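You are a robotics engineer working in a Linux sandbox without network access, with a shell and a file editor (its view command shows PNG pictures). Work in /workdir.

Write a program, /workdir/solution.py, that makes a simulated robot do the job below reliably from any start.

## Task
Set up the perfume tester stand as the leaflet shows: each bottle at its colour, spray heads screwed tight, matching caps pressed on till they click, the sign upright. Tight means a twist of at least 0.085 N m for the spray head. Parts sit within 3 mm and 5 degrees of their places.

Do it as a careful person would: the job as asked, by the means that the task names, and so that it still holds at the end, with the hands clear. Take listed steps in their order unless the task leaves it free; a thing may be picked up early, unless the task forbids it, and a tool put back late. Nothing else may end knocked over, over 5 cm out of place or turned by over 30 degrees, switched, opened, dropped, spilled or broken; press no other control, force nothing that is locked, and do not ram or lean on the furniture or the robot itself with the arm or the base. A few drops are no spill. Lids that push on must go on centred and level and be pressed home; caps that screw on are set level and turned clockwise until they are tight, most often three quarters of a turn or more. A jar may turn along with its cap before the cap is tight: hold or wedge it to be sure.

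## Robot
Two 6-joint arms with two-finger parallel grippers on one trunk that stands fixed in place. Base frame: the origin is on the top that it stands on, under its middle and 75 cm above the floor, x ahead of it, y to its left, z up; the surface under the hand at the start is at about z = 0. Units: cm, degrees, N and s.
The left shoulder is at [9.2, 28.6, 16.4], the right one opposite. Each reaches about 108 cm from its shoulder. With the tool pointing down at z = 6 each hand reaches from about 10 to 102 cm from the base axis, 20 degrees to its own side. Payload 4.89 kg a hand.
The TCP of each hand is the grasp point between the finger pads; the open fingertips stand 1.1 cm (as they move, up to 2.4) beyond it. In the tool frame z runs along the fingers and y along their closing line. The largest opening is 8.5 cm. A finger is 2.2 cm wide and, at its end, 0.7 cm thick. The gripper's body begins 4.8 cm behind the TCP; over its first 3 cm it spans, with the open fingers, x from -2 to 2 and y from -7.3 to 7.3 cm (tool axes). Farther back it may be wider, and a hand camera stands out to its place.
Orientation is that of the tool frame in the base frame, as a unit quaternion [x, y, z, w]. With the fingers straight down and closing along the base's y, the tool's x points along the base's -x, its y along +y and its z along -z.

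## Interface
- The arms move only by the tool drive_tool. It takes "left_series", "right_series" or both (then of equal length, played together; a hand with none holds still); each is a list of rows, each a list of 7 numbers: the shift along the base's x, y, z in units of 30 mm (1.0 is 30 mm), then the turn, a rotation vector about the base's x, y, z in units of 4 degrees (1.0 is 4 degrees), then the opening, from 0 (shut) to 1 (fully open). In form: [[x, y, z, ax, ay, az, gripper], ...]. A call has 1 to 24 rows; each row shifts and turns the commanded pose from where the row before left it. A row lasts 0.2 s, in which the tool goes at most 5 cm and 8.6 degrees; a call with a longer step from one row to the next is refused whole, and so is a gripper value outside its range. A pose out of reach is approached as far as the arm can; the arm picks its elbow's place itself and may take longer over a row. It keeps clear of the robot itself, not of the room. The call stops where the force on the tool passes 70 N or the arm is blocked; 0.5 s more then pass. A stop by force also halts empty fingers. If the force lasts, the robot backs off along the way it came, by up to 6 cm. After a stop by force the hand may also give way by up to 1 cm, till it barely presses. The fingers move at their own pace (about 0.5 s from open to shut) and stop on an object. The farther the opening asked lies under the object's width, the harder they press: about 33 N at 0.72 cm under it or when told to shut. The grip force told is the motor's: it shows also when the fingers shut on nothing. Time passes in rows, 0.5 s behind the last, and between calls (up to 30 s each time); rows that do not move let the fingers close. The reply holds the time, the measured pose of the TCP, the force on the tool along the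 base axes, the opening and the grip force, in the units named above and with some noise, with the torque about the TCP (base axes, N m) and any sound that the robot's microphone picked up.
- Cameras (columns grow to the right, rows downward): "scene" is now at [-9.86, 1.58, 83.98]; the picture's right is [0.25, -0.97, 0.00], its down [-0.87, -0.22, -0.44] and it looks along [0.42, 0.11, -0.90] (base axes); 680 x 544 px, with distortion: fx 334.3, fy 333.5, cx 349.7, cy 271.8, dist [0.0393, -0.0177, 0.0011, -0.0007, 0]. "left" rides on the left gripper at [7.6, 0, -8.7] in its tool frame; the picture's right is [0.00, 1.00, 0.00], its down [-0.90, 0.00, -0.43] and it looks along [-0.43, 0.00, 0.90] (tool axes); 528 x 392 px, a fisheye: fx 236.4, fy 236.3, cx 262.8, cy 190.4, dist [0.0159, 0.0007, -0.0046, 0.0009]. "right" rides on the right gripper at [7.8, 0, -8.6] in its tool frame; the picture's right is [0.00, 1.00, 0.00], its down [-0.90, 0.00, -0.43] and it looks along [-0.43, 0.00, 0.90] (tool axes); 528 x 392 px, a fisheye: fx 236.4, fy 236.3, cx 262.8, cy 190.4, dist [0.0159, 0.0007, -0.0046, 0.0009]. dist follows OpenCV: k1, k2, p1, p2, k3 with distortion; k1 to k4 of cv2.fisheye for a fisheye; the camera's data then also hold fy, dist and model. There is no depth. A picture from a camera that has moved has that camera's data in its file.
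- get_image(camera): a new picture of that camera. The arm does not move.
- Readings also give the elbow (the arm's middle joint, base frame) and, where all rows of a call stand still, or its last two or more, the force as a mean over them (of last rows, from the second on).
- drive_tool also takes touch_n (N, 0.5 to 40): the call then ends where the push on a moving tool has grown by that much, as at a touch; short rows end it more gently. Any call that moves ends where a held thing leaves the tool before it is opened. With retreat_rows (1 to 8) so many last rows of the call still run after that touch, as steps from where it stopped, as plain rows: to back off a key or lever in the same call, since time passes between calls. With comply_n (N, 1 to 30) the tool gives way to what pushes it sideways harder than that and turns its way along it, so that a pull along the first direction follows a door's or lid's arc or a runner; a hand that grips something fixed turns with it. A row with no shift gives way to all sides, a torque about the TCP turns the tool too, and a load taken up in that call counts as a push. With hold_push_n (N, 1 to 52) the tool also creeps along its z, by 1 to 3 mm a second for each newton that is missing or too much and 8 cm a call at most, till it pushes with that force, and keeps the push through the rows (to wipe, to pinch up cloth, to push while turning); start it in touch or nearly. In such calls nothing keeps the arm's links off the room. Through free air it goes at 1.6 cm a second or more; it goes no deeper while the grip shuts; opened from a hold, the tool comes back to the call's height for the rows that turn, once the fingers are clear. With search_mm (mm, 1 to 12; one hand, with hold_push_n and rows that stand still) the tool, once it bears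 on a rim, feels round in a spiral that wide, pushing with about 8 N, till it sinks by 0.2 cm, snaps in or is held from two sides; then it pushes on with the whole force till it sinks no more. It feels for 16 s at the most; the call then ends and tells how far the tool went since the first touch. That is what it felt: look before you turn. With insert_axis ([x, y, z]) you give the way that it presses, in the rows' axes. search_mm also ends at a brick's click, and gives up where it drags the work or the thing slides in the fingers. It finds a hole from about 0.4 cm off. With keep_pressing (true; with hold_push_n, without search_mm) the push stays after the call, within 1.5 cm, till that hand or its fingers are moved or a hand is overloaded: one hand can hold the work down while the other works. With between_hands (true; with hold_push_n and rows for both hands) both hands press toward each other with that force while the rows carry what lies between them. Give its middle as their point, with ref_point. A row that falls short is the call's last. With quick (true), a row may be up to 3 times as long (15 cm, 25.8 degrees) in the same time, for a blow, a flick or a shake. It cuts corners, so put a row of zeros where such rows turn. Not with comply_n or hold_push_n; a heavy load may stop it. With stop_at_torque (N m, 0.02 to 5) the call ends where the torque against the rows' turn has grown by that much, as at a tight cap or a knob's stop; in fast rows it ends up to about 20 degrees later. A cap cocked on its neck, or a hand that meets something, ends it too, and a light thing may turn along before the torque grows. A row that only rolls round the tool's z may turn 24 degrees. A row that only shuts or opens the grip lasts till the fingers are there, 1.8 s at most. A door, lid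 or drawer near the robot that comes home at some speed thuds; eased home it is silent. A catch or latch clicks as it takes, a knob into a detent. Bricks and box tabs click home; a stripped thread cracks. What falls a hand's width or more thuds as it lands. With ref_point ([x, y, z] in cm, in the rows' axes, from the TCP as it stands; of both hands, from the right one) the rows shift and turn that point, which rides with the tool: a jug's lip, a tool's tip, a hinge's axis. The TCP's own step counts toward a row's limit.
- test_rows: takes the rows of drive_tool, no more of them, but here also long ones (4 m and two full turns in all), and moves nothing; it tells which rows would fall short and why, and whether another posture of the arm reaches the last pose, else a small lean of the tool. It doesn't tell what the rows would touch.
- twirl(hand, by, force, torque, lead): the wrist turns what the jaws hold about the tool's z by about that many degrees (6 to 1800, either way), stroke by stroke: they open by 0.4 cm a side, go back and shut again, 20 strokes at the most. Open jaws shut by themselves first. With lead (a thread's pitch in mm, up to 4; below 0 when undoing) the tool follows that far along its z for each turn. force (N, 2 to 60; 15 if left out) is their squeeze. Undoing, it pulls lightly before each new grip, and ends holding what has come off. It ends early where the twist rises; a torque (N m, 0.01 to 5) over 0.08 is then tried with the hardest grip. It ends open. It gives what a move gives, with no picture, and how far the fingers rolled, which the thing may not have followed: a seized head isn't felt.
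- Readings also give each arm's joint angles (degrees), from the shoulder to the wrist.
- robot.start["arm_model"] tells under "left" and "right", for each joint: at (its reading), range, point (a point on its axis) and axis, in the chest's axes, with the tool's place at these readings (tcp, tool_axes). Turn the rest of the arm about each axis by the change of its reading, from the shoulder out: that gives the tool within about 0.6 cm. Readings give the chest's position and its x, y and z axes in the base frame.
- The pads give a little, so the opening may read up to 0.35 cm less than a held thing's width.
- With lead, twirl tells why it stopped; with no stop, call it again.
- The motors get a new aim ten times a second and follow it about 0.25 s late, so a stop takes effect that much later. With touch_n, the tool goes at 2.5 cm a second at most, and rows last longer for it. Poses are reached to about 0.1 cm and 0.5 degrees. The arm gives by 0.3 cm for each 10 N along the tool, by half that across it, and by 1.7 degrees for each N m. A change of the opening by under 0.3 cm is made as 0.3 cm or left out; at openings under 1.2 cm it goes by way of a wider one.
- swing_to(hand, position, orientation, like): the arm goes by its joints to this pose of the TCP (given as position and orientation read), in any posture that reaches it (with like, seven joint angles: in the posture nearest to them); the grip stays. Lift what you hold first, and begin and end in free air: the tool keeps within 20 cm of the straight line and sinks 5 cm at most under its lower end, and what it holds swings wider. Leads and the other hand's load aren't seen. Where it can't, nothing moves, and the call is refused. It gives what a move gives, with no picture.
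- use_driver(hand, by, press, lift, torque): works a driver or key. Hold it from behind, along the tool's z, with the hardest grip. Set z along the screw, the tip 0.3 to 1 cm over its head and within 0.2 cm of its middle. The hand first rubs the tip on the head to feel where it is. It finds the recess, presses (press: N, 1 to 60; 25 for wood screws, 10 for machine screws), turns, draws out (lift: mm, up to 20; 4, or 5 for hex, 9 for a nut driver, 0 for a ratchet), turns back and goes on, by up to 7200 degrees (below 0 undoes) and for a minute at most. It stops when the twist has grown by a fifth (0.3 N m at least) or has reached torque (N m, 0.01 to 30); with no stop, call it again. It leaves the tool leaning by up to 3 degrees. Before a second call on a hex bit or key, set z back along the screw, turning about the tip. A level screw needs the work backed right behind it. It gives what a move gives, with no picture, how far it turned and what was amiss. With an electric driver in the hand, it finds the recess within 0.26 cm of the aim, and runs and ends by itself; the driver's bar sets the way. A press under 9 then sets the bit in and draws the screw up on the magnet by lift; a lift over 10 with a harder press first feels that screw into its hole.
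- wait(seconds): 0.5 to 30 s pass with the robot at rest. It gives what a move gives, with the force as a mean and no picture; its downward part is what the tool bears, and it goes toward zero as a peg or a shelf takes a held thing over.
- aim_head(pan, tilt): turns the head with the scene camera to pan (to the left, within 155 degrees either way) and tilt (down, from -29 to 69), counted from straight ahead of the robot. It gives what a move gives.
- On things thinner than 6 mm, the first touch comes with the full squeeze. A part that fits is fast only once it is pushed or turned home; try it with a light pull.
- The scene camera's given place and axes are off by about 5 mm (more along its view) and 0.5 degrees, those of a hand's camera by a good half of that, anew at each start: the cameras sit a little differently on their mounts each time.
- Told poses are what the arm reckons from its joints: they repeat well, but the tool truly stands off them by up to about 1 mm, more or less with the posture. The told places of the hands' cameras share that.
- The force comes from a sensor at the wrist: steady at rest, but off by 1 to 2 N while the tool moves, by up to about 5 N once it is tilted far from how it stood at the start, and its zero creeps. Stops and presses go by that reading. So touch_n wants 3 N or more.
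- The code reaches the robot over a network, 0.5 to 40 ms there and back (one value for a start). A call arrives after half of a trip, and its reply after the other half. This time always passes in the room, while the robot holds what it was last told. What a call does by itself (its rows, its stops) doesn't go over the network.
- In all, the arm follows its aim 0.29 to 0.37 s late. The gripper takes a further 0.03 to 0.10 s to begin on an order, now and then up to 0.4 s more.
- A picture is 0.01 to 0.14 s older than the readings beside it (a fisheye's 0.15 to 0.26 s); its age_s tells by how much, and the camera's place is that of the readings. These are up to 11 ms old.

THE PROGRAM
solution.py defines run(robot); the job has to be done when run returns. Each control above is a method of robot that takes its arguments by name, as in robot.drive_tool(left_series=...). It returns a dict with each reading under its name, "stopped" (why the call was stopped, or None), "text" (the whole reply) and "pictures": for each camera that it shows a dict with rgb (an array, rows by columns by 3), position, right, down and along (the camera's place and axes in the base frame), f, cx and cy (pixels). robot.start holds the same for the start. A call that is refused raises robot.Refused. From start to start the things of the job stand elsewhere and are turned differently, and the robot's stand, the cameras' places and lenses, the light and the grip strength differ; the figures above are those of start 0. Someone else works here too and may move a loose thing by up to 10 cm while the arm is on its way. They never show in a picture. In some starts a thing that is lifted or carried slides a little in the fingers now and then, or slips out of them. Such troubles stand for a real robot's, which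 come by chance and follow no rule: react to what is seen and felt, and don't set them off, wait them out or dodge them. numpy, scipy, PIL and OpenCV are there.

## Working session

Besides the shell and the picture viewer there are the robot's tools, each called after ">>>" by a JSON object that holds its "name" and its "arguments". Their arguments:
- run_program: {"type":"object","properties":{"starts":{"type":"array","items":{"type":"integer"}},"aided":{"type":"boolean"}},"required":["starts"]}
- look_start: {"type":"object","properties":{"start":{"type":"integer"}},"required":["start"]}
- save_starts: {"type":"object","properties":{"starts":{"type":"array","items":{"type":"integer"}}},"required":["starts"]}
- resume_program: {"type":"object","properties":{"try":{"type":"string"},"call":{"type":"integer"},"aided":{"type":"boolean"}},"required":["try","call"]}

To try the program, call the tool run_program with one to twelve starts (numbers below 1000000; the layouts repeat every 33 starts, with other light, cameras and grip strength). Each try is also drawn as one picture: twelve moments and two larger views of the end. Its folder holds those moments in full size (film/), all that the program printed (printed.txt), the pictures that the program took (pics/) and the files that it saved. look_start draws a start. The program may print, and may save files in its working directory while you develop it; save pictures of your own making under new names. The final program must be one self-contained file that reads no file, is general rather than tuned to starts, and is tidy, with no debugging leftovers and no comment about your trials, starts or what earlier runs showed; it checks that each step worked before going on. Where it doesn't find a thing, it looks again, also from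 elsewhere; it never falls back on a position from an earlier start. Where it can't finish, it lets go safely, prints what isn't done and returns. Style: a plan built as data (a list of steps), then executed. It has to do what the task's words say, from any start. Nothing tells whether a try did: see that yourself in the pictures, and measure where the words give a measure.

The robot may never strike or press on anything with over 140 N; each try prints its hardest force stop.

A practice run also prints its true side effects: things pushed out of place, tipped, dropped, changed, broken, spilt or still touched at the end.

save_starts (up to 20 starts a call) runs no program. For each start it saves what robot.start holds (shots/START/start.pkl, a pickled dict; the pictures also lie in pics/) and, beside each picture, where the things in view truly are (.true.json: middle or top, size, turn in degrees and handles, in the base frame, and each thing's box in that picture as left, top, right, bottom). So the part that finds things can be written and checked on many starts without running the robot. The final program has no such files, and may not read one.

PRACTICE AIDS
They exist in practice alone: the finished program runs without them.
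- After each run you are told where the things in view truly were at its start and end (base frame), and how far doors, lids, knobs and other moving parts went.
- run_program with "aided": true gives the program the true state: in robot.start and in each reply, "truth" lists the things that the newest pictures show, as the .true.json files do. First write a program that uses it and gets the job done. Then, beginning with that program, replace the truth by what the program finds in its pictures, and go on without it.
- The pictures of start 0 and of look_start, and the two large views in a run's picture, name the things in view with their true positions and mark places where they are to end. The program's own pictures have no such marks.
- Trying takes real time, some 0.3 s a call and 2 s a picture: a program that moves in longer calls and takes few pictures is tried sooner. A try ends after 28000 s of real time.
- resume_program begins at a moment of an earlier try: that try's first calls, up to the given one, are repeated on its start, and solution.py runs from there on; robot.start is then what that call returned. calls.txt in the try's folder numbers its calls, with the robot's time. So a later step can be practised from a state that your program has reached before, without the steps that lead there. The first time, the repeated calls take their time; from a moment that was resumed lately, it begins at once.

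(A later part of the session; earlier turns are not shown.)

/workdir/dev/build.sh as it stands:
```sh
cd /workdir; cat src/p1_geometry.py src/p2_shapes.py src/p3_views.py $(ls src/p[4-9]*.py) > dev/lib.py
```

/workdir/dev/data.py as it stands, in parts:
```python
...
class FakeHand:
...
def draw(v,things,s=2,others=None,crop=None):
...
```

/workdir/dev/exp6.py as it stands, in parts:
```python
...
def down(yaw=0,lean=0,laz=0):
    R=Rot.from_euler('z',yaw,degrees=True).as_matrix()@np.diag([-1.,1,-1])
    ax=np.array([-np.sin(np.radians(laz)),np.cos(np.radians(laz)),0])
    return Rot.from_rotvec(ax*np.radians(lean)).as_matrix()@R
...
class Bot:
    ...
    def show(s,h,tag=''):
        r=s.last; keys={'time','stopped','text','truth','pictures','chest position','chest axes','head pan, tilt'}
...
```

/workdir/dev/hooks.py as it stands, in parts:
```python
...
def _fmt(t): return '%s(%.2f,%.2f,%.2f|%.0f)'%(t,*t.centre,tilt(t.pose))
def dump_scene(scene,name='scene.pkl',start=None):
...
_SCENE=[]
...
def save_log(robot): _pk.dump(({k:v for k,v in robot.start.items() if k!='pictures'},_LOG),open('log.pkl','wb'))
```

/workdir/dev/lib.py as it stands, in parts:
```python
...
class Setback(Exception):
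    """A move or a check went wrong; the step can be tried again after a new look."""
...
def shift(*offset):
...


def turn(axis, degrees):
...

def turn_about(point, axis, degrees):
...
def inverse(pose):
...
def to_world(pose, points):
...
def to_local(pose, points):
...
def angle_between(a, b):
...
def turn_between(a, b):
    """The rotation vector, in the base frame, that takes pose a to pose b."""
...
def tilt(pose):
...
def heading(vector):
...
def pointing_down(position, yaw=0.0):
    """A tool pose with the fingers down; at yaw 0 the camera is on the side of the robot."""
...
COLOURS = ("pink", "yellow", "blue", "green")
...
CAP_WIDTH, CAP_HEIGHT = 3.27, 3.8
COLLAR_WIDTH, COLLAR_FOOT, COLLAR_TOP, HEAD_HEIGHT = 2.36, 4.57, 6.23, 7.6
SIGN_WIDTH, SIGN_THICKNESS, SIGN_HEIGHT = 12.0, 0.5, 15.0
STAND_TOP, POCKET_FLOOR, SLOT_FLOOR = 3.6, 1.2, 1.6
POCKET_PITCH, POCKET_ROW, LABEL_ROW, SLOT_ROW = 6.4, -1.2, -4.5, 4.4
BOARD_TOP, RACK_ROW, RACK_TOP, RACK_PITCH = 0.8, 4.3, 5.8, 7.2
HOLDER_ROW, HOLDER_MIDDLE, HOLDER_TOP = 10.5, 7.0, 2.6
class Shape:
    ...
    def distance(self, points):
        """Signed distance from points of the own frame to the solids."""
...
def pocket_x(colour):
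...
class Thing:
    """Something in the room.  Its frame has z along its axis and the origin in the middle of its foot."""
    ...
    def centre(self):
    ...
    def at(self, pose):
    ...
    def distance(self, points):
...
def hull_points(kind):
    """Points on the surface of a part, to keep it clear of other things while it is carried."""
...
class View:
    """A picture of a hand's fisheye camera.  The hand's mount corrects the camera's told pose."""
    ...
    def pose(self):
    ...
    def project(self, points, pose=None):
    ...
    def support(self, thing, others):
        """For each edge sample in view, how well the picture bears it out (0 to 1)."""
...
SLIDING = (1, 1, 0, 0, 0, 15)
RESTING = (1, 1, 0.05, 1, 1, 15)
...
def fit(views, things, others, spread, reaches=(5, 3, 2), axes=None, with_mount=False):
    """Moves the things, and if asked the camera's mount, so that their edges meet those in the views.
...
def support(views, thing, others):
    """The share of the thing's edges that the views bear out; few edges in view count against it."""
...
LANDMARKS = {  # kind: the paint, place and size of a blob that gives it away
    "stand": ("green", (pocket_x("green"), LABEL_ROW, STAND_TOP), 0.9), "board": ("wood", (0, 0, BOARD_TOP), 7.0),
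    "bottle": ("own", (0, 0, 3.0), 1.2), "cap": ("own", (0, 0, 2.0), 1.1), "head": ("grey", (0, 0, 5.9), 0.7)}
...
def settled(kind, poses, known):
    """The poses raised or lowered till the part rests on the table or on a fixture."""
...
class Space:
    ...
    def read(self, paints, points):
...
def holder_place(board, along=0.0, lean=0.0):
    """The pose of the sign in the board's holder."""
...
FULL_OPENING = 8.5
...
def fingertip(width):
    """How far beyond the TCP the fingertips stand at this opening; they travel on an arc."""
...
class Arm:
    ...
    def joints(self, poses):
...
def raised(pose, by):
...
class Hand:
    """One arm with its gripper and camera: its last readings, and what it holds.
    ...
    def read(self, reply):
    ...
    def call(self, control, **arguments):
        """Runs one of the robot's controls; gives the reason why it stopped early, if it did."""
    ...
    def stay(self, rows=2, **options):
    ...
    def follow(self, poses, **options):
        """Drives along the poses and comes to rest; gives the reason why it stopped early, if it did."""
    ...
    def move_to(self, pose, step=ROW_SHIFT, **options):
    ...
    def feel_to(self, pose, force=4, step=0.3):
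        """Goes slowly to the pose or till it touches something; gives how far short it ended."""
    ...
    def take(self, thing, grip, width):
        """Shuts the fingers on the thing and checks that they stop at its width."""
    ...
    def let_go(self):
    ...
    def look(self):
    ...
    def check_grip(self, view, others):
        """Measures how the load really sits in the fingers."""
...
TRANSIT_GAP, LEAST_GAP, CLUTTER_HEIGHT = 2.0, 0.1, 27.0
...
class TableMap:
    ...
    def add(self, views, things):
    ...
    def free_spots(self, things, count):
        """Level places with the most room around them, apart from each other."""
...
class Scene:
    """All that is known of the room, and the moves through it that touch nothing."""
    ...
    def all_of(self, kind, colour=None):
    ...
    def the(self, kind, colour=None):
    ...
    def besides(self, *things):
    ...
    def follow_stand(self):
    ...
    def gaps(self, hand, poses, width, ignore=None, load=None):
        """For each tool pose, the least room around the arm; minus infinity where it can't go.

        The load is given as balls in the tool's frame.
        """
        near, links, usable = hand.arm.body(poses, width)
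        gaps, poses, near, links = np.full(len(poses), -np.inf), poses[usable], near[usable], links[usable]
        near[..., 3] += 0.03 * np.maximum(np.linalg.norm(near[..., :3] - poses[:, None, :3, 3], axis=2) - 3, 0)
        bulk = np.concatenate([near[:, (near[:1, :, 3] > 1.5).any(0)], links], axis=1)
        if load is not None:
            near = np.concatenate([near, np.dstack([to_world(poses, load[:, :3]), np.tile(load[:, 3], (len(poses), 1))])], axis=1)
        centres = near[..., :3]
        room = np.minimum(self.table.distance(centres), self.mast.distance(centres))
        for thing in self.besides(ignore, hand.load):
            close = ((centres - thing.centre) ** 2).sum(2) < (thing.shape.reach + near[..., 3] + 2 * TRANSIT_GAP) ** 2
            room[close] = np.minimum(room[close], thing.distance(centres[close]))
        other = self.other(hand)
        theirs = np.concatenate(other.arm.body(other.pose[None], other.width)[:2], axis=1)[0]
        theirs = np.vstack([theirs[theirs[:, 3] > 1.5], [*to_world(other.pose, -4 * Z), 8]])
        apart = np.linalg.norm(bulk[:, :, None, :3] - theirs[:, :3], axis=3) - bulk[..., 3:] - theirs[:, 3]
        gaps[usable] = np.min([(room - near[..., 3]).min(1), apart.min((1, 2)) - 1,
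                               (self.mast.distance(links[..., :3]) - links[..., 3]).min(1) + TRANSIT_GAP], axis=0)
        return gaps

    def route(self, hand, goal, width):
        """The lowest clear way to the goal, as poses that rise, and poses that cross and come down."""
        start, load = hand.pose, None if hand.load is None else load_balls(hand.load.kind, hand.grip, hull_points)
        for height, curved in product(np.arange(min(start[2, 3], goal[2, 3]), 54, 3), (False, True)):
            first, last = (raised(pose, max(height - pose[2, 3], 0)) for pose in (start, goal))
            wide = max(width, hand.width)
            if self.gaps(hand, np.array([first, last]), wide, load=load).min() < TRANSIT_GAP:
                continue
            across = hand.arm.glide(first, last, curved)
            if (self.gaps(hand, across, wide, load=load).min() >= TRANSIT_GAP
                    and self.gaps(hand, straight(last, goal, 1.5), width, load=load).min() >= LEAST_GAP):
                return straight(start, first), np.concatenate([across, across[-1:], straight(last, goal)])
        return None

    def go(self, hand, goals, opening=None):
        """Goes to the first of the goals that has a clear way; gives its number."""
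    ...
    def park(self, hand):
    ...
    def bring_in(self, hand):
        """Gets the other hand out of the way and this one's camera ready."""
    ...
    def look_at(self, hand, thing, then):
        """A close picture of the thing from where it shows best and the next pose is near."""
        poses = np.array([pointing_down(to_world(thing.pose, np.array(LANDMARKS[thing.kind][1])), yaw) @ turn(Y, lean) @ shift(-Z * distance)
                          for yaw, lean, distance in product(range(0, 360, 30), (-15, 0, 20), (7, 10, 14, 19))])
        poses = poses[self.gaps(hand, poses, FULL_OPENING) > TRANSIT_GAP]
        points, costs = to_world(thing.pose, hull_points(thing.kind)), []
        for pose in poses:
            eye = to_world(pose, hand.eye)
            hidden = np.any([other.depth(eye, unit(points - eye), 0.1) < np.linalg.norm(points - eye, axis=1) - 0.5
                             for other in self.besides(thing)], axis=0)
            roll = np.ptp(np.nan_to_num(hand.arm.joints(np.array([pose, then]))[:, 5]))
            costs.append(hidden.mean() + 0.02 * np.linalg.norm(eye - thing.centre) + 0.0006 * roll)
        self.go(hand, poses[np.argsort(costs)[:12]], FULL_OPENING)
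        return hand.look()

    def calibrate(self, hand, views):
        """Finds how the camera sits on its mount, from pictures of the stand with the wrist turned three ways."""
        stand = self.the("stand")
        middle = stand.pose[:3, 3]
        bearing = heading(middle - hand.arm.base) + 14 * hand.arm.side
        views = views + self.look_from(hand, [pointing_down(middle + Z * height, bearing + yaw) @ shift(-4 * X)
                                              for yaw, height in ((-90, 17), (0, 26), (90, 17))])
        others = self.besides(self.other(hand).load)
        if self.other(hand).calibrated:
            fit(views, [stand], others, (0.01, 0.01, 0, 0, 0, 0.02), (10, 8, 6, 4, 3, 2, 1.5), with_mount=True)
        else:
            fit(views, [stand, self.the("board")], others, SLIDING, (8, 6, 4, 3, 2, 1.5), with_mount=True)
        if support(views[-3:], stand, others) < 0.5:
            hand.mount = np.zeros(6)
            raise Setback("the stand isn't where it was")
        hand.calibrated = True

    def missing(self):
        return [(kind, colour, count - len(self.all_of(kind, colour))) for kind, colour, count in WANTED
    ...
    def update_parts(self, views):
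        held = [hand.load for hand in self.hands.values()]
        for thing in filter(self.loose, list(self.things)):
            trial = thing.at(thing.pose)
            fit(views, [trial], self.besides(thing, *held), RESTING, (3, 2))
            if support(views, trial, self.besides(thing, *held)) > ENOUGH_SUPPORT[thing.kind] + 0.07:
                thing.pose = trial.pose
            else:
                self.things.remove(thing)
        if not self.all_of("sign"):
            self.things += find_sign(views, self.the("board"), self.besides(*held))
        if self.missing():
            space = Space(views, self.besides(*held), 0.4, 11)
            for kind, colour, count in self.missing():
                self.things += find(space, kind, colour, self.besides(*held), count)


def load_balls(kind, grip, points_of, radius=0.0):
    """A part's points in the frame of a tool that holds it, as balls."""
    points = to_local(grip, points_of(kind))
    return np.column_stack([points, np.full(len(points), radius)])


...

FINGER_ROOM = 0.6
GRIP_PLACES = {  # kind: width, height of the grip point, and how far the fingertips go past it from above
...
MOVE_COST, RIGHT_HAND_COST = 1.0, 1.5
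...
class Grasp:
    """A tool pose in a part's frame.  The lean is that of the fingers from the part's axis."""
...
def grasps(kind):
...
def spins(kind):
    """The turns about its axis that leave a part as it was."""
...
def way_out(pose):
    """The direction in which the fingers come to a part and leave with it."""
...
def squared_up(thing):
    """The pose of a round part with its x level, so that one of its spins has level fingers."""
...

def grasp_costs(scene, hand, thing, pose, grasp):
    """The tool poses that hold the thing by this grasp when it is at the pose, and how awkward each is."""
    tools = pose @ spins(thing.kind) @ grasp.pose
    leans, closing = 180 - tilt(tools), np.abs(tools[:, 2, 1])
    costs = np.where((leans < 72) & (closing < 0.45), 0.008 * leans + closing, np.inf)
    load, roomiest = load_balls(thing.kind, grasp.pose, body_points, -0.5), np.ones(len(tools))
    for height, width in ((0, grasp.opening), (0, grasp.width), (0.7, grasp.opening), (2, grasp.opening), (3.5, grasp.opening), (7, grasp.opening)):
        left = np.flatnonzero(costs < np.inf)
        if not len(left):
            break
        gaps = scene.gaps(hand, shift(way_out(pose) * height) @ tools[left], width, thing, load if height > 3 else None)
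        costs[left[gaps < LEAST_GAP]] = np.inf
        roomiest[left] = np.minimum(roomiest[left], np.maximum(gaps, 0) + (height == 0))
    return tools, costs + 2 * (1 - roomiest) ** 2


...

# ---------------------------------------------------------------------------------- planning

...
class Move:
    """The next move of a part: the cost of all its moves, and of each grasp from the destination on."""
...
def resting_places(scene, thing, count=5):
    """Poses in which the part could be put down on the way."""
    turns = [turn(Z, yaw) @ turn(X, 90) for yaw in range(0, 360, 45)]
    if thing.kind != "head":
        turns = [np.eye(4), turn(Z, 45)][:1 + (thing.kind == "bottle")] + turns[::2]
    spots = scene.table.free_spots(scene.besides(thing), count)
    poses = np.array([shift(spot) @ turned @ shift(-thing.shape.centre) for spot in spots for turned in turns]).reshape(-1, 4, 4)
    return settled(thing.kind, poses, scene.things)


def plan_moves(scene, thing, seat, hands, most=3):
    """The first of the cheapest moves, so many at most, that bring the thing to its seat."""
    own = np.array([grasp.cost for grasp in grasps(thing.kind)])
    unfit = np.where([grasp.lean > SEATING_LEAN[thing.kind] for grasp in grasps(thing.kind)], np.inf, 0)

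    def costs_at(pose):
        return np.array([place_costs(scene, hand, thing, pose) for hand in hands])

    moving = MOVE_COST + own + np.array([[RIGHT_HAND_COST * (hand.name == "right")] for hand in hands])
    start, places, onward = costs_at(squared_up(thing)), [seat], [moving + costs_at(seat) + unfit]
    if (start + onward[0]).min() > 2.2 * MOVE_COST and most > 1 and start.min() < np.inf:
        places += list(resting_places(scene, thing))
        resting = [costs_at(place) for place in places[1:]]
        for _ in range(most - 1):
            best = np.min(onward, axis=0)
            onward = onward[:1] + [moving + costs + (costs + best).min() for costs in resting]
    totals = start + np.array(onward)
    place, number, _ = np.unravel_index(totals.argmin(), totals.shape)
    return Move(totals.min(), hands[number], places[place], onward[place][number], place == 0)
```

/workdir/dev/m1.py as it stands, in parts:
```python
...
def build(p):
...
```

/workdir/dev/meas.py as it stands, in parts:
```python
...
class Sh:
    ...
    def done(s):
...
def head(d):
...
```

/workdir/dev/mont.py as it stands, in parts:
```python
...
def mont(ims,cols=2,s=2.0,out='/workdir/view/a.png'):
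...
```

```bash
cd /workdir && python - <<'EOF'
p='/workdir/src/p8_planner.py'; s=open(p).read()
a=s.index("def grasp_costs("); b=s.index("# ---------------------------------------------------------------------------------- planning")
s=s[:a]+'''def grasp_costs(scene, hand, thing, pose, choices):
    """For each grasp and spin, the tool pose that holds the thing at this pose, and how awkward that is."""
    tools = pose @ spins(thing.kind) @ np.array([grasp.pose for grasp in choices])[:, None]
    widths = np.array([[grasp.width] for grasp in choices])
    leans, closing = 180 - tilt(tools), np.abs(tools[..., 2, 1])
    costs = np.where((leans < 72) & (closing < 0.45), 0.008 * leans + closing, np.inf)
    roomiest = np.ones(costs.shape)
    checks = [(0, 0)] + [(height, 2 * FINGER_ROOM) for height in (0, 0.7, 2, 4, 7, 11, 15)]
    for width, (height, spare) in product(np.unique(widths), checks):
        left = (costs < np.inf) & (widths == width)
        if left.any():
            offset = way_out(pose) * min(height, HOVER) + Z * max(height - HOVER, 0)
            gaps = scene.gaps(hand, shift(offset) @ tools[left], width + spare, thing)
            costs[left] += np.where(gaps < LEAST_GAP, np.inf, 0)
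            roomiest[left] = np.minimum(roomiest[left], np.maximum(gaps, 0) + (height == 0))
    return tools, costs + 2 * (1 - roomiest) ** 2


def place_costs(scene, hand, thing, pose):
    """For each grasp, how awkward it is at best with the thing at this pose."""
    return grasp_costs(scene, hand, thing, pose, grasps(thing.kind))[1].min(1)


'''+s[b:]
s=s.replace("FINGER_ROOM = 0.6","FINGER_ROOM, HOVER = 0.6, 5.0")
s=s.replace('''    return settled(thing.kind, poses, scene.things)
''','''    places = list(settled(thing.kind, poses, scene.things))
    if thing.kind == "head":
        holes = [scene.the("board").pose @ shift(RACK_ROW, (k - 1.5) * RACK_PITCH, RACK_TOP - COLLAR_FOOT) for k in range(4)]
        places += [hole for hole in holes if all(other.distance(to_world(hole, Z * 7.6)) > 1.5 for other in scene.besides(thing))]
    return places
''')
s=s.replace("places += list(resting_places(scene, thing))","places += resting_places(scene, thing)")
open(p,'w').write(s)

p='/workdir/src/p7_scene.py'; s=open(p).read()
s=s.replace("load_balls(hand.load.kind, hand.grip, hull_points)","to_local(hand.grip, hull_points(hand.load.kind))")
s=s.replace("The load is given as balls in the tool's frame.","The load is given as points in the tool's frame.")
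s=s.replace("np.dstack([to_world(poses, load[:, :3]), np.tile(load[:, 3], (len(poses), 1))])","np.pad(to_world(poses, load), ((0, 0), (0, 0), (0, 1)))")
a=s.index("def load_balls"); s=s[:a]
s=s.replace('''        held = [hand.load for hand in self.hands.values()]
        for thing in filter(''','''        held = [hand.load for hand in self.hands.values()]
        for (kind, colour), (thing, _) in list(self.seated.items()):
            covered = kind == "head" and ("cap", colour) in self.seated
            if not covered and support(views, thing, self.besides(*held)) < 0.22:
                del self.seated[kind, colour]
        for thing in filter(''')
s=s.replace('''        self.go(hand, poses[np.argsort(costs)[:12]], FULL_OPENING)
        return hand.look()
''','''        self.go(hand, poses[np.argsort(costs)[:12]], FULL_OPENING)
        return hand.look()

    def confirm(self, view, thing, spread, least=0.35, reaches=(8, 5, 3, 2)):
        """Brings the thing's pose up to date from a close picture that must bear it out."""
        trial, others = thing.at(thing.pose), self.besides(thing)
        fit([view], [trial], others, spread, reaches)
        if support([view], trial, others) < least:
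            raise Setback(f"the {thing} isn't where it was")
        thing.pose = trial.pose

    def check_neighbours(self, view, thing):
        """Makes sure that no loose part has been moved since the survey, and may be in the fingers' way."""
        for other in filter(self.loose, self.besides(thing)):
            if np.linalg.norm(other.centre - thing.centre) < 16 and not self.freshly_surveyed:
                trial, rest = other.at(other.pose), self.besides(other)
                fit([view], [trial], rest, RESTING, (4, 2))
                shares = view.support(trial, rest)
                if len(shares) > 30 and shares.mean() < 0.25:
                    raise Setback(f"the {other} isn't where it was")
''')
s=s.replace("to_world(thing.pose, np.array(LANDMARKS[thing.kind][1])), yaw)","to_local(inverse(then), Z * 2), yaw)")
s=s.replace("to_local(inverse(then), Z * 2)","to_world(then, Z * 2)")
open(p,'w').write(s)
EOF
cat > src/p9_job.py <<'EOF'
# ---------------------------------------------------------------------------------- the job

SEAT_HEIGHTS = {"bottle": POCKET_FLOOR, "head": 3.4, "cap": 7.43}
TIGHT_HEAD_HEIGHT, TIGHTENING_TORQUE, THREAD_PITCH = 2.8, 0.11, 3.0
SLOT_DEPTH = STAND_TOP - SLOT_FLOOR
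SEATED = (0.1, 0.1, 0.3, 1, 1, 2)


@dataclass(frozen=True)
class Step:
    action: str
    kind: str = None
    colour: str = None

    def __str__(self):
        return f"{self.action} the {Thing(self.kind, None, self.colour)}" if self.kind else self.action


PLAN = [Step("survey"),
        *(Step("seat", "bottle", colour) for colour in COLOURS),
        *(Step(action, "head", colour) for colour in COLOURS for action in ("seat", "tighten")),
        *(Step(action, "cap", colour) for colour in COLOURS for action in ("seat", "press")),
        Step("seat", "sign"),
        Step("check")]
TRIES_PER_STEP = 6


def seat_in_stand(kind, colour):
    return shift(0, SLOT_ROW, SLOT_FLOOR) if kind == "sign" else shift(pocket_x(colour), POCKET_ROW, SEAT_HEIGHTS[kind])


def nearest_spin(thing, pose):
    """The pose, spun as the thing allows, that differs least from how the thing is turned now."""
    poses = pose @ spins(thing.kind)
    return poses[np.linalg.norm(turn_between(thing.pose, poses), axis=1).argmin()]


def sits_at(thing, pose, distance=0.25, angle=4):
    return (np.linalg.norm(thing.centre - thing.at(pose).centre) < distance
            and angle_between(thing.axis, pose[:3, 2]) < angle)


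class Job:
    """The actions that the plan's steps name, and what they are made of."""

    def __init__(self, robot):
        self.scene, self.done = Scene(robot), set()
        self.left, self.right = self.scene.hands["left"], self.scene.hands["right"]

    # ------------------------------------------------------------------------------ moving parts

    def reach_for(self, hand, thing, onward, spread=RESTING):
        """Looks at the thing from nearby and brings the open fingers around it; gives the grasp."""
        scene, choices = self.scene, grasps(thing.kind)

        def ranked():
            tools, costs = grasp_costs(scene, hand, thing, squared_up(thing), choices)
            costs += onward[:, None] + 0.0008 * np.abs(np.nan_to_num(hand.arm.joints(tools.reshape(-1, 4, 4))[:, 5])).reshape(costs.shape)
            order = [np.unravel_index(k, costs.shape) for k in np.argsort(costs, axis=None)[:12] if costs.flat[k] < np.inf]
            if not order:
                raise Setback(f"there is no room to grasp the {thing}")
            return [(choices[index[0]], tools[index]) for index in order]

        scene.bring_in(hand)
        view = scene.look_at(hand, thing, ranked()[0][1])
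        scene.confirm(view, thing, spread)
        scene.check_neighbours(view, thing)
        hover = shift(way_out(thing.pose) * HOVER)
        for grasp, tool in ranked():
            if scene.route(hand, hover @ tool, grasp.opening):
                scene.go(hand, [hover @ tool], grasp.opening)
                if hand.feel_to(tool, force=6, step=0.5) > 0.35:
                    hand.move_to(hover @ tool, 1.5)
                    raise Setback(f"the fingers met something on their way to the {thing}")
                return grasp
        raise Setback(f"there is no clear way to the {thing}")

    def pick(self, hand, thing, onward):
        grasp = self.reach_for(hand, thing, onward)
        lift = shift(way_out(thing.pose) * HOVER)
        hand.take(thing, grasp.pose, grasp.width)
        self.scene.freshly_surveyed = False
        hand.move_to(lift @ hand.pose, 1.0)

    def carry_over(self, hand, places):
        """Takes the load to just above the best of the places; gives that place."""
        scene, load, options = self.scene, hand.load, []
        for place in places:
            tools, costs = grasp_costs(scene, hand, load, place, [Grasp(hand.grip, hand.held_width, 0)])
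            costs += 0.0008 * np.abs(np.nan_to_num(hand.arm.joints(tools[0])[:, 5]))
            options += [(cost, tool, place) for cost, tool in zip(costs[0], tools[0]) if cost < np.inf]
        options = sorted(options, key=lambda option: option[0])[:12]
        number = scene.go(hand, (raised(tool, scene.headroom(load, place)) for _, tool, place in options))
        return options[number][2]

    def release(self, hand):
        hand.let_go()
        hand.move_to(raised(hand.pose, HOVER + 1), 1.5)

    def set_down(self, hand, places):
        """Puts the load down at one of the places, by touch."""
        load, place = hand.load, self.carry_over(hand, places)
        view = hand.look()
        hand.check_grip(view, self.scene.besides(load))
        goal = nearest_spin(load, place) @ hand.grip
        hand.move_to(raised(goal, hand.pose[2, 3] - goal[2, 3]))
        hand.feel_to(raised(goal, 0.6), step=0.5)
        hand.feel_to(raised(goal, -0.15), step=0.15)
        self.release(hand)
        load.pose = nearest_spin(load, place)

    def line_up(self, hand, fixture, place_of):
        """Brings the load exactly over its place, measuring both in one picture; gives the tool's pose there."""
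        scene, load = self.scene, hand.load
        for _ in range(3):
            view = hand.look()
            hand.check_grip(view, scene.besides(load))
            scene.confirm(view, fixture, SLIDING)
            scene.follow_stand()
            goal = nearest_spin(load, place_of()) @ hand.grip
            before, above = hand.pose, raised(goal, scene.headroom(load, place_of()))
            hand.move_to(above)
            if np.linalg.norm((above - before)[:2, 3]) < 0.25 and np.linalg.norm(turn_between(before, above)) < 2:
                break
        return goal

    def lower_part(self, hand, goal, slack, push):
        """Lowers the load to the goal, feeling for the way in if it lands on a rim; tells whether it is in."""
        hand.feel_to(raised(goal, -0.1))
        if hand.pose[2, 3] - goal[2, 3] > slack:
            hand.stay(3, hold_push_n=push, search_mm=3, insert_axis=[0, 0, -1])
        return hand.pose[2, 3] - goal[2, 3] <= slack

    def lower_sign(self, hand, goal, depth):
        """Slips one corner of the sign into the slot, then the rest; tells whether it is in."""
        seat, corner = goal @ inverse(hand.grip), np.array([SIGN_WIDTH / 2, 0, 0])

        def tool(inward, across, sunk, slant):
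            return seat @ shift(-inward, across, depth - sunk) @ turn_about(corner, Y, slant) @ hand.grip

        hand.move_to(tool(0.35, 0, -0.4, 4), 1.0)
        feeling = [tool(0.35, across, sunk, 4) for sunk, across in zip(np.linspace(-0.15, 0.35, 15), np.resize((0, 0.12, 0.12, 0, -0.12, -0.12), 15))]
        hand.follow(np.array(feeling + [tool(0.35, 0, 0.6, 4), tool(0.1, 0, 0.6, 4), tool(-0.15, 0, 0.6, 4)]), touch_n=10)
        hand.follow(np.array([tool(-0.1, 0, 0.6, slant) for slant in (3, 2, 1, 0)]), touch_n=8)
        hand.feel_to(tool(0, 0, depth + 0.1, 0), force=8, step=0.2)
        return hand.pose[2, 3] - goal[2, 3] < 0.3

    def insert(self, hand, fixture, place_of):
        """Puts the load into its place on the fixture and lets go."""
        load = hand.load
        self.carry_over(hand, [place_of()])
        for _ in range(3):
            goal = self.line_up(hand, fixture, place_of)
            above = hand.pose
            if load.kind == "sign":
                inside = self.lower_sign(hand, goal, SLOT_DEPTH if fixture.kind == "stand" else HOLDER_TOP - BOARD_TOP)
            else:
                inside = self.lower_part(hand, goal, *{"bottle": (0.4, 10), "head": (0.6, 6), "cap": (0.8, 8)}[load.kind])
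            if inside:
                return self.release(hand)
            hand.move_to(raised(hand.pose, above[2, 3] - hand.pose[2, 3]), 1.0)
        raise Setback(f"the {load} won't go into its place")

    def return_sign(self, hand):
        board = self.scene.the("board")
        self.scene.bring_in(hand)
        self.insert(hand, board, lambda: holder_place(board))

    def free_from_behind_sign(self, parts):
        """The right hand holds the sign aside while the left takes out the parts that it was over."""
        scene, sign = self.scene, self.scene.the("sign")
        self.pick(self.right, sign, np.array([grasp.cost for grasp in grasps("sign")]))
        spots = sorted(scene.table.free_spots(scene.besides(sign), 8), key=lambda spot: spot[1])
        scene.go(self.right, (shift(spot + Z * 0.8) @ turn(Z, yaw) @ self.right.grip for spot in spots for yaw in (-90, 0, 180, 90)))
        while parts:
            moves = {part: plan_move_aside(scene, part, self.left) for part in parts}
            part = min(parts, key=lambda part: moves[part].cost)
            if moves[part].cost == np.inf:
                break
            self.pick(self.left, part, moves[part].onward)
            self.set_down(self.left, [moves[part].destination])
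            parts.remove(part)
        self.return_sign(self.right)

    def best_move(self, thing, seat):
        move = plan_moves(self.scene, thing, seat, [self.left])
        if move.cost > 5 * MOVE_COST:
            move = plan_moves(self.scene, thing, seat, [self.left, self.right])
        return move

    # ------------------------------------------------------------------------------ the steps

    def survey(self, _step=None):
        self.scene.survey(self.left)
        self.done -= {step for step in PLAN if step.kind and (step.kind, step.colour) not in self.scene.seated}

    def seat(self, step):
        """Brings a part to its place in the stand, by way of other places where it can't go there at once."""
        scene, local = self.scene, seat_in_stand(step.kind, step.colour)
        stand = scene.the("stand")
        parts = list(filter(scene.loose, scene.all_of(step.kind, None if step.kind == "head" else step.colour)))
        if not parts:
            raise Setback(f"the {Thing(step.kind, None, step.colour)} is nowhere to be seen")
        own = np.array([grasp.cost for grasp in grasps(step.kind)])
        thing = min(parts, key=lambda part: -1 if sits_at(part, stand.pose @ local, 0.5) else
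                    (place_costs(scene, self.left, part, squared_up(part)) + own).min())
        for _ in range(5):
            if sits_at(thing, stand.pose @ local, 0.5 if step.kind == "head" else 0.25):
                scene.seated[step.kind, step.colour] = thing, local
                return scene.follow_stand()
            move = self.best_move(thing, stand.pose @ local)
            if move.cost == np.inf and step.kind != "sign" and scene.the("sign").distance(thing.centre) < 6:
                self.free_from_behind_sign([part for part in parts if scene.the("sign").distance(part.centre) < 6])
            elif move.cost == np.inf:
                raise Setback(f"there is no room to grasp the {thing}")
            else:
                self.pick(move.hand, thing, move.onward)
                if move.last:
                    self.insert(move.hand, stand, lambda: stand.pose @ local)
                    thing.pose = nearest_spin(thing, stand.pose @ local)
                    scene.confirm(move.hand.look(), thing, SEATED, 0.25, (5, 3, 2))
                else:
                    self.set_down(move.hand, [move.destination])
        raise Setback(f"the {thing} isn't in its place")

    def tighten(self, step):
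        """Screws the spray head on till the wrist feels the torque, and sees that it has gone down."""
        scene, hand, (head, _) = self.scene, self.left, self.scene.seated[step.kind, step.colour]
        grasp = self.reach_for(hand, head, np.where([grasp.lean for grasp in grasps("head")], np.inf, 0), SEATED)
        for _ in range(4):
            stopped = hand.call("twirl", hand=hand.name, by=360, force=15, torque=TIGHTENING_TORQUE, lead=THREAD_PITCH)
            if stopped:
                break
        hand.opening = grasp.opening
        hand.move_to(raised(hand.pose, HOVER + 1), 1.5)
        if "torque" not in (stopped or ""):
            raise Setback(f"the {head} hasn't come tight: {stopped or 'it turns freely'}")
        tight = shift(pocket_x(step.colour), POCKET_ROW, TIGHT_HEAD_HEIGHT)
        head.pose = scene.the("stand").pose @ tight
        scene.confirm(hand.look(), head, SEATED, 0.25, (8, 5, 3, 2))
        if not sits_at(head, scene.the("stand").pose @ tight, 0.3):
            raise Setback(f"the {head} is stiff, but not down on its bottle")
        scene.seated[step.kind, step.colour] = head, tight

    def press(self, step):
        """Presses the cap with the shut fingertips till it clicks."""
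        scene, hand, (cap, _) = self.scene, self.left, self.scene.seated[step.kind, step.colour]
        scene.bring_in(hand)
        top = to_world(cap.pose, Z * (CAP_HEIGHT + fingertip(0)))
        tools = [pointing_down(top, heading(-hand.pose[:3, 0]) + yaw) for yaw in (0, 90, -90, 180)]
        tool = tools[scene.go(hand, [raised(tool, 2.5) for tool in tools], 0)]
        hand.feel_to(raised(tool, -0.3))
        for force in (10, 20, 35, 50):
            hand.stay(6, hold_push_n=force)
            if "click" in hand.reply["text"]:
                break
        hand.move_to(raised(tool, 2.5), 1.0)

    def check(self, _step):
        """Looks the finished stand over; what isn't in its place goes back on the plan."""
        self.survey()

    # ------------------------------------------------------------------------------ setbacks

    def empty_hands(self):
        for hand in (self.left, self.right):
            if hand.load is not None:
                self.scene.survey(hand)
                if hand.load.kind == "sign":
                    self.return_sign(hand)
                else:
                    self.set_down(hand, resting_places(self.scene, hand.load))

    def finish(self):
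        for hand in (self.right, self.left):
            self.scene.park(hand)


def run(robot):
    job, setbacks, troubled = Job(robot), dict.fromkeys(PLAN, 0), False
    while step := next((step for step in PLAN if step not in job.done), None):
        try:
            if troubled:
                job.empty_hands()
                job.survey()
                troubled = False
            else:
                getattr(job, step.action)(step)
                job.done.add(step)
        except Setback as setback:
            print(f"{step}: {setback}")
            setbacks[step] += 1
            troubled = True
            if setbacks[step] >= TRIES_PER_STEP:
                break
    job.finish()
    undone = [str(step) for step in PLAN if step not in job.done]
    print("Not done: " + ", ".join(undone) if undone else "The tester stand is set up.")
EOF
python - <<'EOF'
p='/workdir/src/p8_planner.py'; s=open(p).read()
s+='''def plan_move_aside(scene, thing, hand):
    """The cheapest move of the thing to any resting place."""
    places, own = resting_places(scene, thing), np.array([grasp.cost for grasp in grasps(thing.kind)])
    onward = own + np.array([place_costs(scene, hand, thing, place) for place in places]).reshape(-1, len(own))
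    totals = (place_costs(scene, hand, thing, squared_up(thing)) + onward).min(1)
    return Move(totals.min(), hand, places[totals.argmin()], onward[totals.argmin()], False)


'''
open(p,'w').write(s)
p='/workdir/src/p7_scene.py'; s=open(p).read()
s=s.replace('''    def route(self, hand, goal, width):''','''    def headroom(self, thing, place):
        """How high over the place the thing is well clear of all around it."""
        points = to_world(place, hull_points(thing.kind))
        clear = (height for height in np.arange(2, 9, 0.25)
                 if all(other.distance(points + Z * height).min() > 1.5 for other in self.besides(thing)))
        return next(clear, 9)

    def route(self, hand, goal, width):''')
open(p,'w').write(s)
EOF
cat >> dev/hooks.py <<'EOF'
_call=Hand.call
_SKIP=('left_','right_','time','chest','head pan','left joints','right joints')
def _logged_call(self,control,**kw):
    try: return _call(self,control,**kw)
    finally:
        r=self.reply; ex=[l[:70] for l in r['text'].split('\n') if not l.startswith(_SKIP) and l.strip()]
        if ex or 'hold_push_n' in kw: print('   .',r['time'],control if control!='drive_tool' else {k:v for k,v in kw.items() if 'series' not in k and k!='insert_axis'},'z%.2f'%self.pose[2,3],'F',r[self.name+'_force'],ex)
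Hand.call=_logged_call
_confirm=Scene.confirm
def _logged_confirm(self,view,thing,*a,**k):
    P=thing.pose; c=thing.centre
    try: _confirm(self,view,thing,*a,**k)
    finally: print('   v%d'%view.number,thing,'d',(thing.centre-c).round(2),'%.1f'%np.linalg.norm(turn_between(P,thing.pose)),'s%.2f'%support([view],thing,self.besides(thing)),_terr(view,thing))
def _terr(view,thing):
    T=[np.array(t['centre']) for t in view.truth or [] if ('head' in t['name'] and thing.kind=='head') or (thing.kind in('stand','sign','board') and t['name'].endswith(thing.kind)) or (thing.colour and t['name'].startswith(thing.colour) and t['name'].endswith('cap')==(thing.kind=='cap'))]
    return 'err %s'%(thing.centre-min(T,key=lambda c:np.linalg.norm(c-thing.centre))).round(2) if T else ''
Scene.confirm=_logged_confirm
_cg=Hand.check_grip
def _logged_cg(self,view,others):
    P=self.load.pose; c=self.load.centre
    try: _cg(self,view,others)
    finally: print('   v%d'%view.number,'grip',self.load,'d',((self.load.centre-c)@self.pose[:3,:3]).round(2),(turn_between(P,self.load.pose)@self.pose[:3,:3]).round(1),'s%.2f'%support([view],self.load,others),_terr(view,self.load))
Hand.check_grip=_logged_cg
def _wrap(cls,name,show):
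    f=getattr(cls,name)
    def g(self,*a,**k):
        s=show(self,*a)
        if s: print(s)
        return f(self,*a,**k)
    setattr(cls,name,g)
_T0=_tm.time()
def _now(): return 't%.0f/w%.0f'%(max(h.reply['time'] for h in _SCENE[0].hands.values()),_tm.time()-_T0)
for _n in ('seat','tighten','press','check'): _wrap(Job,_n,lambda s,st:'## %s %s'%(st,_now()))
_wrap(Hand,'take',lambda s,t,g,w:'  take %s %s lean %.0f/%.0f w%.1f'%(s.name,_fmt(t),180-tilt(s.pose),180-tilt(g),w))
_wrap(Hand,'let_go',lambda s:'  let go %s'%_fmt(s.load))
_sv=Scene.survey
def _logged_sv(self,hand):
    _sv(self,hand); print('## surveyed',_now(),'v',len(_LOG),'missing',self.missing(),'sign',len(self.all_of('sign')),'seated',len(self.seated))
    dump_scene(self,'scene%d.pkl'%len(_LOG),hand.robot.start)
Scene.survey=_logged_sv
_run=run
def run(robot):
    np.set_printoptions(suppress=True,linewidth=200)
    import sys,io
    out=sys.stdout; buf=open('trace.txt','w',buffering=1); sys.stdout=buf
    try: _run(robot)
    except BaseException:
        import traceback; traceback.print_exc(file=buf)
    finally:
        print('END',_now()); sys.stdout=out; buf.close(); save_log(robot)
        print(''.join(l for l in open('trace.txt') if not l.startswith(('  ','##')))[-1200:])
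EOF
cat > dev/mk.sh <<'EOF'
cd /workdir; sh dev/build.sh; cat dev/lib.py dev/hooks.py $1 > solution.py; python -c "import solution"
EOF
cat > dev/short.py <<'EOF'
PLAN[:]=[s for s in PLAN if s.colour in (None,'pink')]
EOF
sh dev/mk.sh dev/short.py; export OMP_NUM_THREADS=1; timeout 500 python dev/t_plan.py 0,0
```

```text
0,0  Hb[/60:1.9] Hg[e3.5>(16,-1|90)/60:1.9] 20s
```

>>> {"name": "run_program", "arguments": {"starts": [0], "aided": true}}

```text
start 0: the program ran to its end; ended at 422 s after 206 calls; force stops 0; side effects: none; picture: runs/012_start0/film.png
truly, at the start (base frame, cm): tester stand middle [27.5, -17.6, 1.8], turned -179.0 degrees; pink rose tester middle [28.0, 20.4, 4.6], turned -90.0 degrees; yellow lemon tester middle [28.0, 34.8, 4.6], turned -90.0 degrees; blue ocean tester middle [28.0, 13.2, 4.6], turned -90.0 degrees; green mint tester middle [28.0, 27.6, 4.6], turned -90.0 degrees; scent sign middle [40.5, 31.0, 8.3], turned -90.0 degrees; spray head middle [32.5, 44.0, 1.2], turned -168.0 degrees; pink tester cap middle [22.9, 26.6, 2.7], turned 102.0 degrees; spray head middle [34.8, 27.6, 5.0], turned -90.0 degrees; yellow tester cap middle [20.0, 10.7, 2.7], turned 35.0 degrees; spray head middle [34.8, 20.4, 5.0], turned -90.0 degrees; blue tester cap middle [21.3, 34.8, 2.7], turned -90.0 degrees; spray head middle [38.5, 14.1, 2.0], turned -6.0 degrees; green tester cap middle [22.6, 21.1, 2.7], turned 126.0 degrees; perfume bottle trigger middle [66.2, -13.8, 2.9], turned to -0.0 degrees (shut 0.0, open 16.0); perfume spray bottle middle [62.9, -20.7, 2.9], turned 173.0 degrees
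truly, at the end (base frame, cm): tester stand middle [27.5, -17.6, 1.8], turned -179.0 degrees; pink rose tester middle [37.1, -16.3, 5.0], turned -178.0 degrees; yellow lemon tester middle [28.0, 34.8, 4.6], turned -90.0 degrees; blue ocean tester middle [28.0, 13.2, 4.6], turned -90.0 degrees; green mint tester middle [28.0, 27.6, 4.6], turned -90.0 degrees; scent sign middle [40.5, 31.0, 8.3], turned -90.0 degrees; spray head middle [32.5, 44.0, 1.2], turned -168.0 degrees; pink tester cap middle [36.8, -16.0, 9.9], turned 31.0 degrees; spray head middle [34.8, 27.6, 5.0], turned -90.0 degrees; yellow tester cap middle [20.0, 10.7, 2.7], turned 35.0 degrees; blue tester cap middle [21.3, 34.8, 2.7], turned -90.0 degrees; spray head middle [38.5, 14.1, 2.0], turned -6.0 degrees; green tester cap middle [22.6, 21.1, 2.7], turned 126.0 degrees; tester stand leaflet middle [55.6, 15.4, 13.3], turned -87.0 degrees; folded sweatshirt middle [87.4, 28.6, 13.8], turned -101.0 degrees
truly, parts that move: perfume bottle trigger turns from 0 (shut) to 16 (open) degrees: -0 at the start, -0 to -0 on the way, -0 at the end
tighten the pink spray head: the spray head isn't where it was
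seat the pink cap: the pink cap isn't where it was
seat the pink spray head: the spray head isn't where it was
seat the pink spray head: the spray head isn't where it was
seat the pink spray head: the spray head isn't where it was
seat the pink spray head: the spray head isn't where it was
seat the pink spray head: the spray head isn't where it was
seat the pink spray head: the spray head isn't where it was
Not done: seat the pink spray head, tighten the pink spray head, seat the pink cap, press the pink cap, seat the sign, check
END t422/w824
```

```bash
cd /workdir && cut -c1-230 runs/012_start0/trace.txt | head -70
```

```text
## surveyed t49/w99 v 10 missing [] sign 1 seated 0
## seat the pink bottle t49/w99
   v10 pink bottle d [0.04 0.02 0.03] 0.5 s0.73 err [ 0.15 -0.06  0.03]
  take left pink bottle(28.15,20.34,4.63|0) lean 0/0 w3.6
   v11 grip pink bottle d [0.09 0.1  0.1 ] [0.1 0.7 0.3] s0.63 err [ 0.1  -0.1  -0.05]
   v11 stand d [ 0.   -0.02  0.  ] 0.0 s0.92 err [ 0.11 -0.11  0.  ]
  let go pink bottle(37.17,-16.36,4.96|0)
   v12 pink bottle d [-0.04  0.03  0.01] 0.5 s0.68 err [ 0.05 -0.04  0.01]
## seat the pink spray head t92/w177
   v13 spray head d [ 0.05  0.06 -0.  ] 0.4 s0.50 err [ 0.16 -0.01  0.03]
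  take left spray head(34.96,20.39,5.03|0) lean 0/0 w2.4
   v14 grip spray head d [-0.09  0.04  0.47] [-0.  6.  0.] s0.40 err [ 0.14 -0.12 -0.38]
   v14 stand d [0.05 0.01 0.  ] 0.0 s0.94 err [ 0.16 -0.1   0.  ]
   v15 grip spray head d [ 0.04  0.01 -0.32] [ 0.1 -5.1  0. ] s0.35 err [ 0.19 -0.08  0.  ]
   v15 stand d [-0.04 -0.01  0.  ] 0.0 s0.94 err [ 0.12 -0.11  0.  ]
   v16 grip spray head d [0.04 0.   0.25] [ 0.   4.8 -0. ] s0.52 err [ 0.11 -0.04 -0.3 ]
   v16 stand d [0.01 0.02 0.  ] 0.0 s0.93 err [ 0.13 -0.09  0.  ]
   . 119.9 {'touch_n': 4} z11.55 F [1.0, -0.5, 0.6] ['stopped in row 23 (left hand): the force on the tool changed by as muc']
  let go spray head(37.16,-16.38,7.65|0)
   v17 spray head d [-0.01  0.   -0.1 ] 0.2 s0.35 err [ 0.1  -0.04 -0.8 ]
## tighten the pink spray head t123/w254
   v18 spray head d [-0.18  0.07 -0.03] 0.7 s0.45 err [-0.07  0.03 -0.73]
   . 151.1 twirl z10.30 F [0.5, -0.7, 0.1] ['fingers rolled: 360.0', 'strokes: 3']
   . 178.9 twirl z10.05 F [1.1, -0.5, 0.6] ['fingers rolled: 360.0', 'strokes: 3']
   . 202.8 twirl z9.92 F [0.5, -1.0, 0.5] ['fingers rolled: 128.0', 'strokes: 3', 'stopped: the twist at the wrist rose to the torque asked for']
   v19 spray head d [0. 0. 0.] 0.0 s0.36 err [ 0.11 -0.04 -0.  ]
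tighten the pink spray head: the spray head isn't where it was
## surveyed t226/w461 v 27 missing [] sign 1 seated 2
## tighten the pink spray head t226/w461
   v27 spray head d [ 0.01 -0.03 -0.13] 0.1 s0.41 err [ 0.1  -0.1   0.47]
   . 249.3 twirl z10.68 F [0.9, -0.8, -0.4] ['fingers rolled: 0.0', 'strokes: 2', 'stopped: the twist at the wrist rose to the torque asked for']
   v28 spray head d [ 0.03 -0.01 -0.01] 0.1 s0.53 err [ 0.11 -0.08 -0.01]
## seat the pink cap t251/w507
   v29 pink cap d [ 0.04  0.07 -0.  ] 0.3 s0.77 err [ 0.11 -0.03  0.02]
  take left pink cap(23.01,26.57,2.72|0) lean 0/0 w3.3
   v30 grip pink cap d [-0.35  0.01  0.45] [-0.   9.6  0. ] s0.53 err [ 0.31 -0.31 -0.39]
   v30 stand d [0.03 0.01 0.  ] 0.0 s0.90 err [ 0.12 -0.1   0.  ]
   v31 grip pink cap d [-0.    0.01  0.04] [-0.  -1.2  0. ] s0.60 err [ 0.35 -0.34 -0.27]
   v31 stand d [-0.01 -0.    0.  ] 0.0 s0.93 err [ 0.12 -0.1   0.  ]
   . 276.0 {'touch_n': 4} z12.87 F [0.4, -0.4, 0.8] ['stopped in row 15 (left hand): the force on the tool changed by as muc']
  let go pink cap(37.25,-16.40,9.97|0)
   v32 pink cap d [-0.08  0.07 -0.27] 0.0 s0.30 err [ 0.32 -0.29 -0.84]
   v33 pink cap d [0. 0. 0.] 0.0 s0.05 err [ 0.32 -0.29 -0.84]
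seat the pink cap: the pink cap isn't where it was
## surveyed t303/w615 v 41 missing [] sign 1 seated 1
## seat the pink spray head t303/w615
   v41 spray head d [0. 0. 0.] 0.0 s0.30 err [ 0.13 -0.09  0.07]
seat the pink spray head: the spray head isn't where it was
## surveyed t330/w660 v 49 missing [] sign 1 seated 1
## seat the pink spray head t330/w660
   v49 spray head d [0. 0. 0.] 0.0 s0.33 err [ 0.19 -0.06  0.07]
seat the pink spray head: the spray head isn't where it was
## surveyed t351/w698 v 57 missing [] sign 1 seated 1
## seat the pink spray head t351/w698
   v57 spray head d [0. 0. 0.] 0.0 s0.27 err [ 0.18 -0.09  0.07]
seat the pink spray head: the spray head isn't where it was
## surveyed t372/w737 v 65 missing [] sign 1 seated 1
## seat the pink spray head t372/w737
   v65 spray head d [0. 0. 0.] 0.0 s0.29 err [ 0.19 -0.07  0.07]
seat the pink spray head: the spray head isn't where it was
## surveyed t393/w775 v 73 missing [] sign 1 seated 1
## seat the pink spray head t393/w775
   v73 spray head d [0. 0. 0.] 0.0 s0.29 err [ 0.22 -0.06  0.07]
seat the pink spray head: the spray head isn't where it was
## surveyed t414/w812 v 81 missing [] sign 1 seated 1
## seat the pink spray head t414/w812
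   v81 spray head d [0. 0. 0.] 0.0 s0.35 err [ 0.21 -0.03  0.07]
seat the pink spray head: the spray head isn't where it was
Not done: seat the pink spray head, tighten the pink spray head, seat the pink cap, press the pink cap, seat the sign, check
END t422/w824
```

```bash
cd /workdir && cat > dev/rv.py <<'EOF'
import sys,glob; sys.path.insert(0,'/workdir/dev')
from data import *; from mont import *; from lib import *
np.set_printoptions(linewidth=200,suppress=True,precision=2)
_C={}
def log(run):
    if run not in _C: _C[run]=load(glob.glob('/workdir/runs/%s*'%run)[0])[1]
    return _C[run]
def get(run,n):
    l=log(run)[n]; h=FakeHand(); h.pose,h.width,h.mount=l[2],l[3],l[6]
    v=View(l[4],h); v.truth=l[5]; things=[Thing(k,P,c) for k,c,P in l[7]]
    held=None if l[8] is None else [t for t in things if np.allclose(t.pose,l[8][2])][0]
    return v,things,held
def crop(v,show,others,centre,half=65,s=3,mask=True):
    im=draw(v,show,s,others)
    if mask:
        cs,_=cv2.findContours(cv2.resize(v.clear.astype(np.uint8),None,fx=s,fy=s,interpolation=0),cv2.RETR_LIST,cv2.CHAIN_APPROX_NONE); cv2.drawContours(im,cs,-1,(0,160,0),1)
    x,y=(v.project(centre[None])[0]*s).astype(int); im=cv2.copyMakeBorder(im,half*s,half*s,half*s,half*s,cv2.BORDER_CONSTANT)
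    return im[y:y+2*half*s,x:x+2*half*s]
def nearest(things,kind,p): return min((t for t in things if t.kind==kind),key=lambda t:np.linalg.norm(t.centre-p))
if __name__=='__main__':
    ims=[]
    for a in sys.argv[2:]:
        n,_,k=a.partition(':'); v,T,held=get(sys.argv[1],int(n)); t=held if not k else nearest(T,k,to_world(v.hand.pose,Z*8))
        ims.append(crop(v,[t],T,to_world(t.pose,Z*5) if t.kind=='head' else t.centre))
    mont(ims,3,1)
EOF
python dev/rv.py 012 11 14 30 13:head 17:head 18:head 19:head 27:head 32:cap
```

```text
(no output)
```

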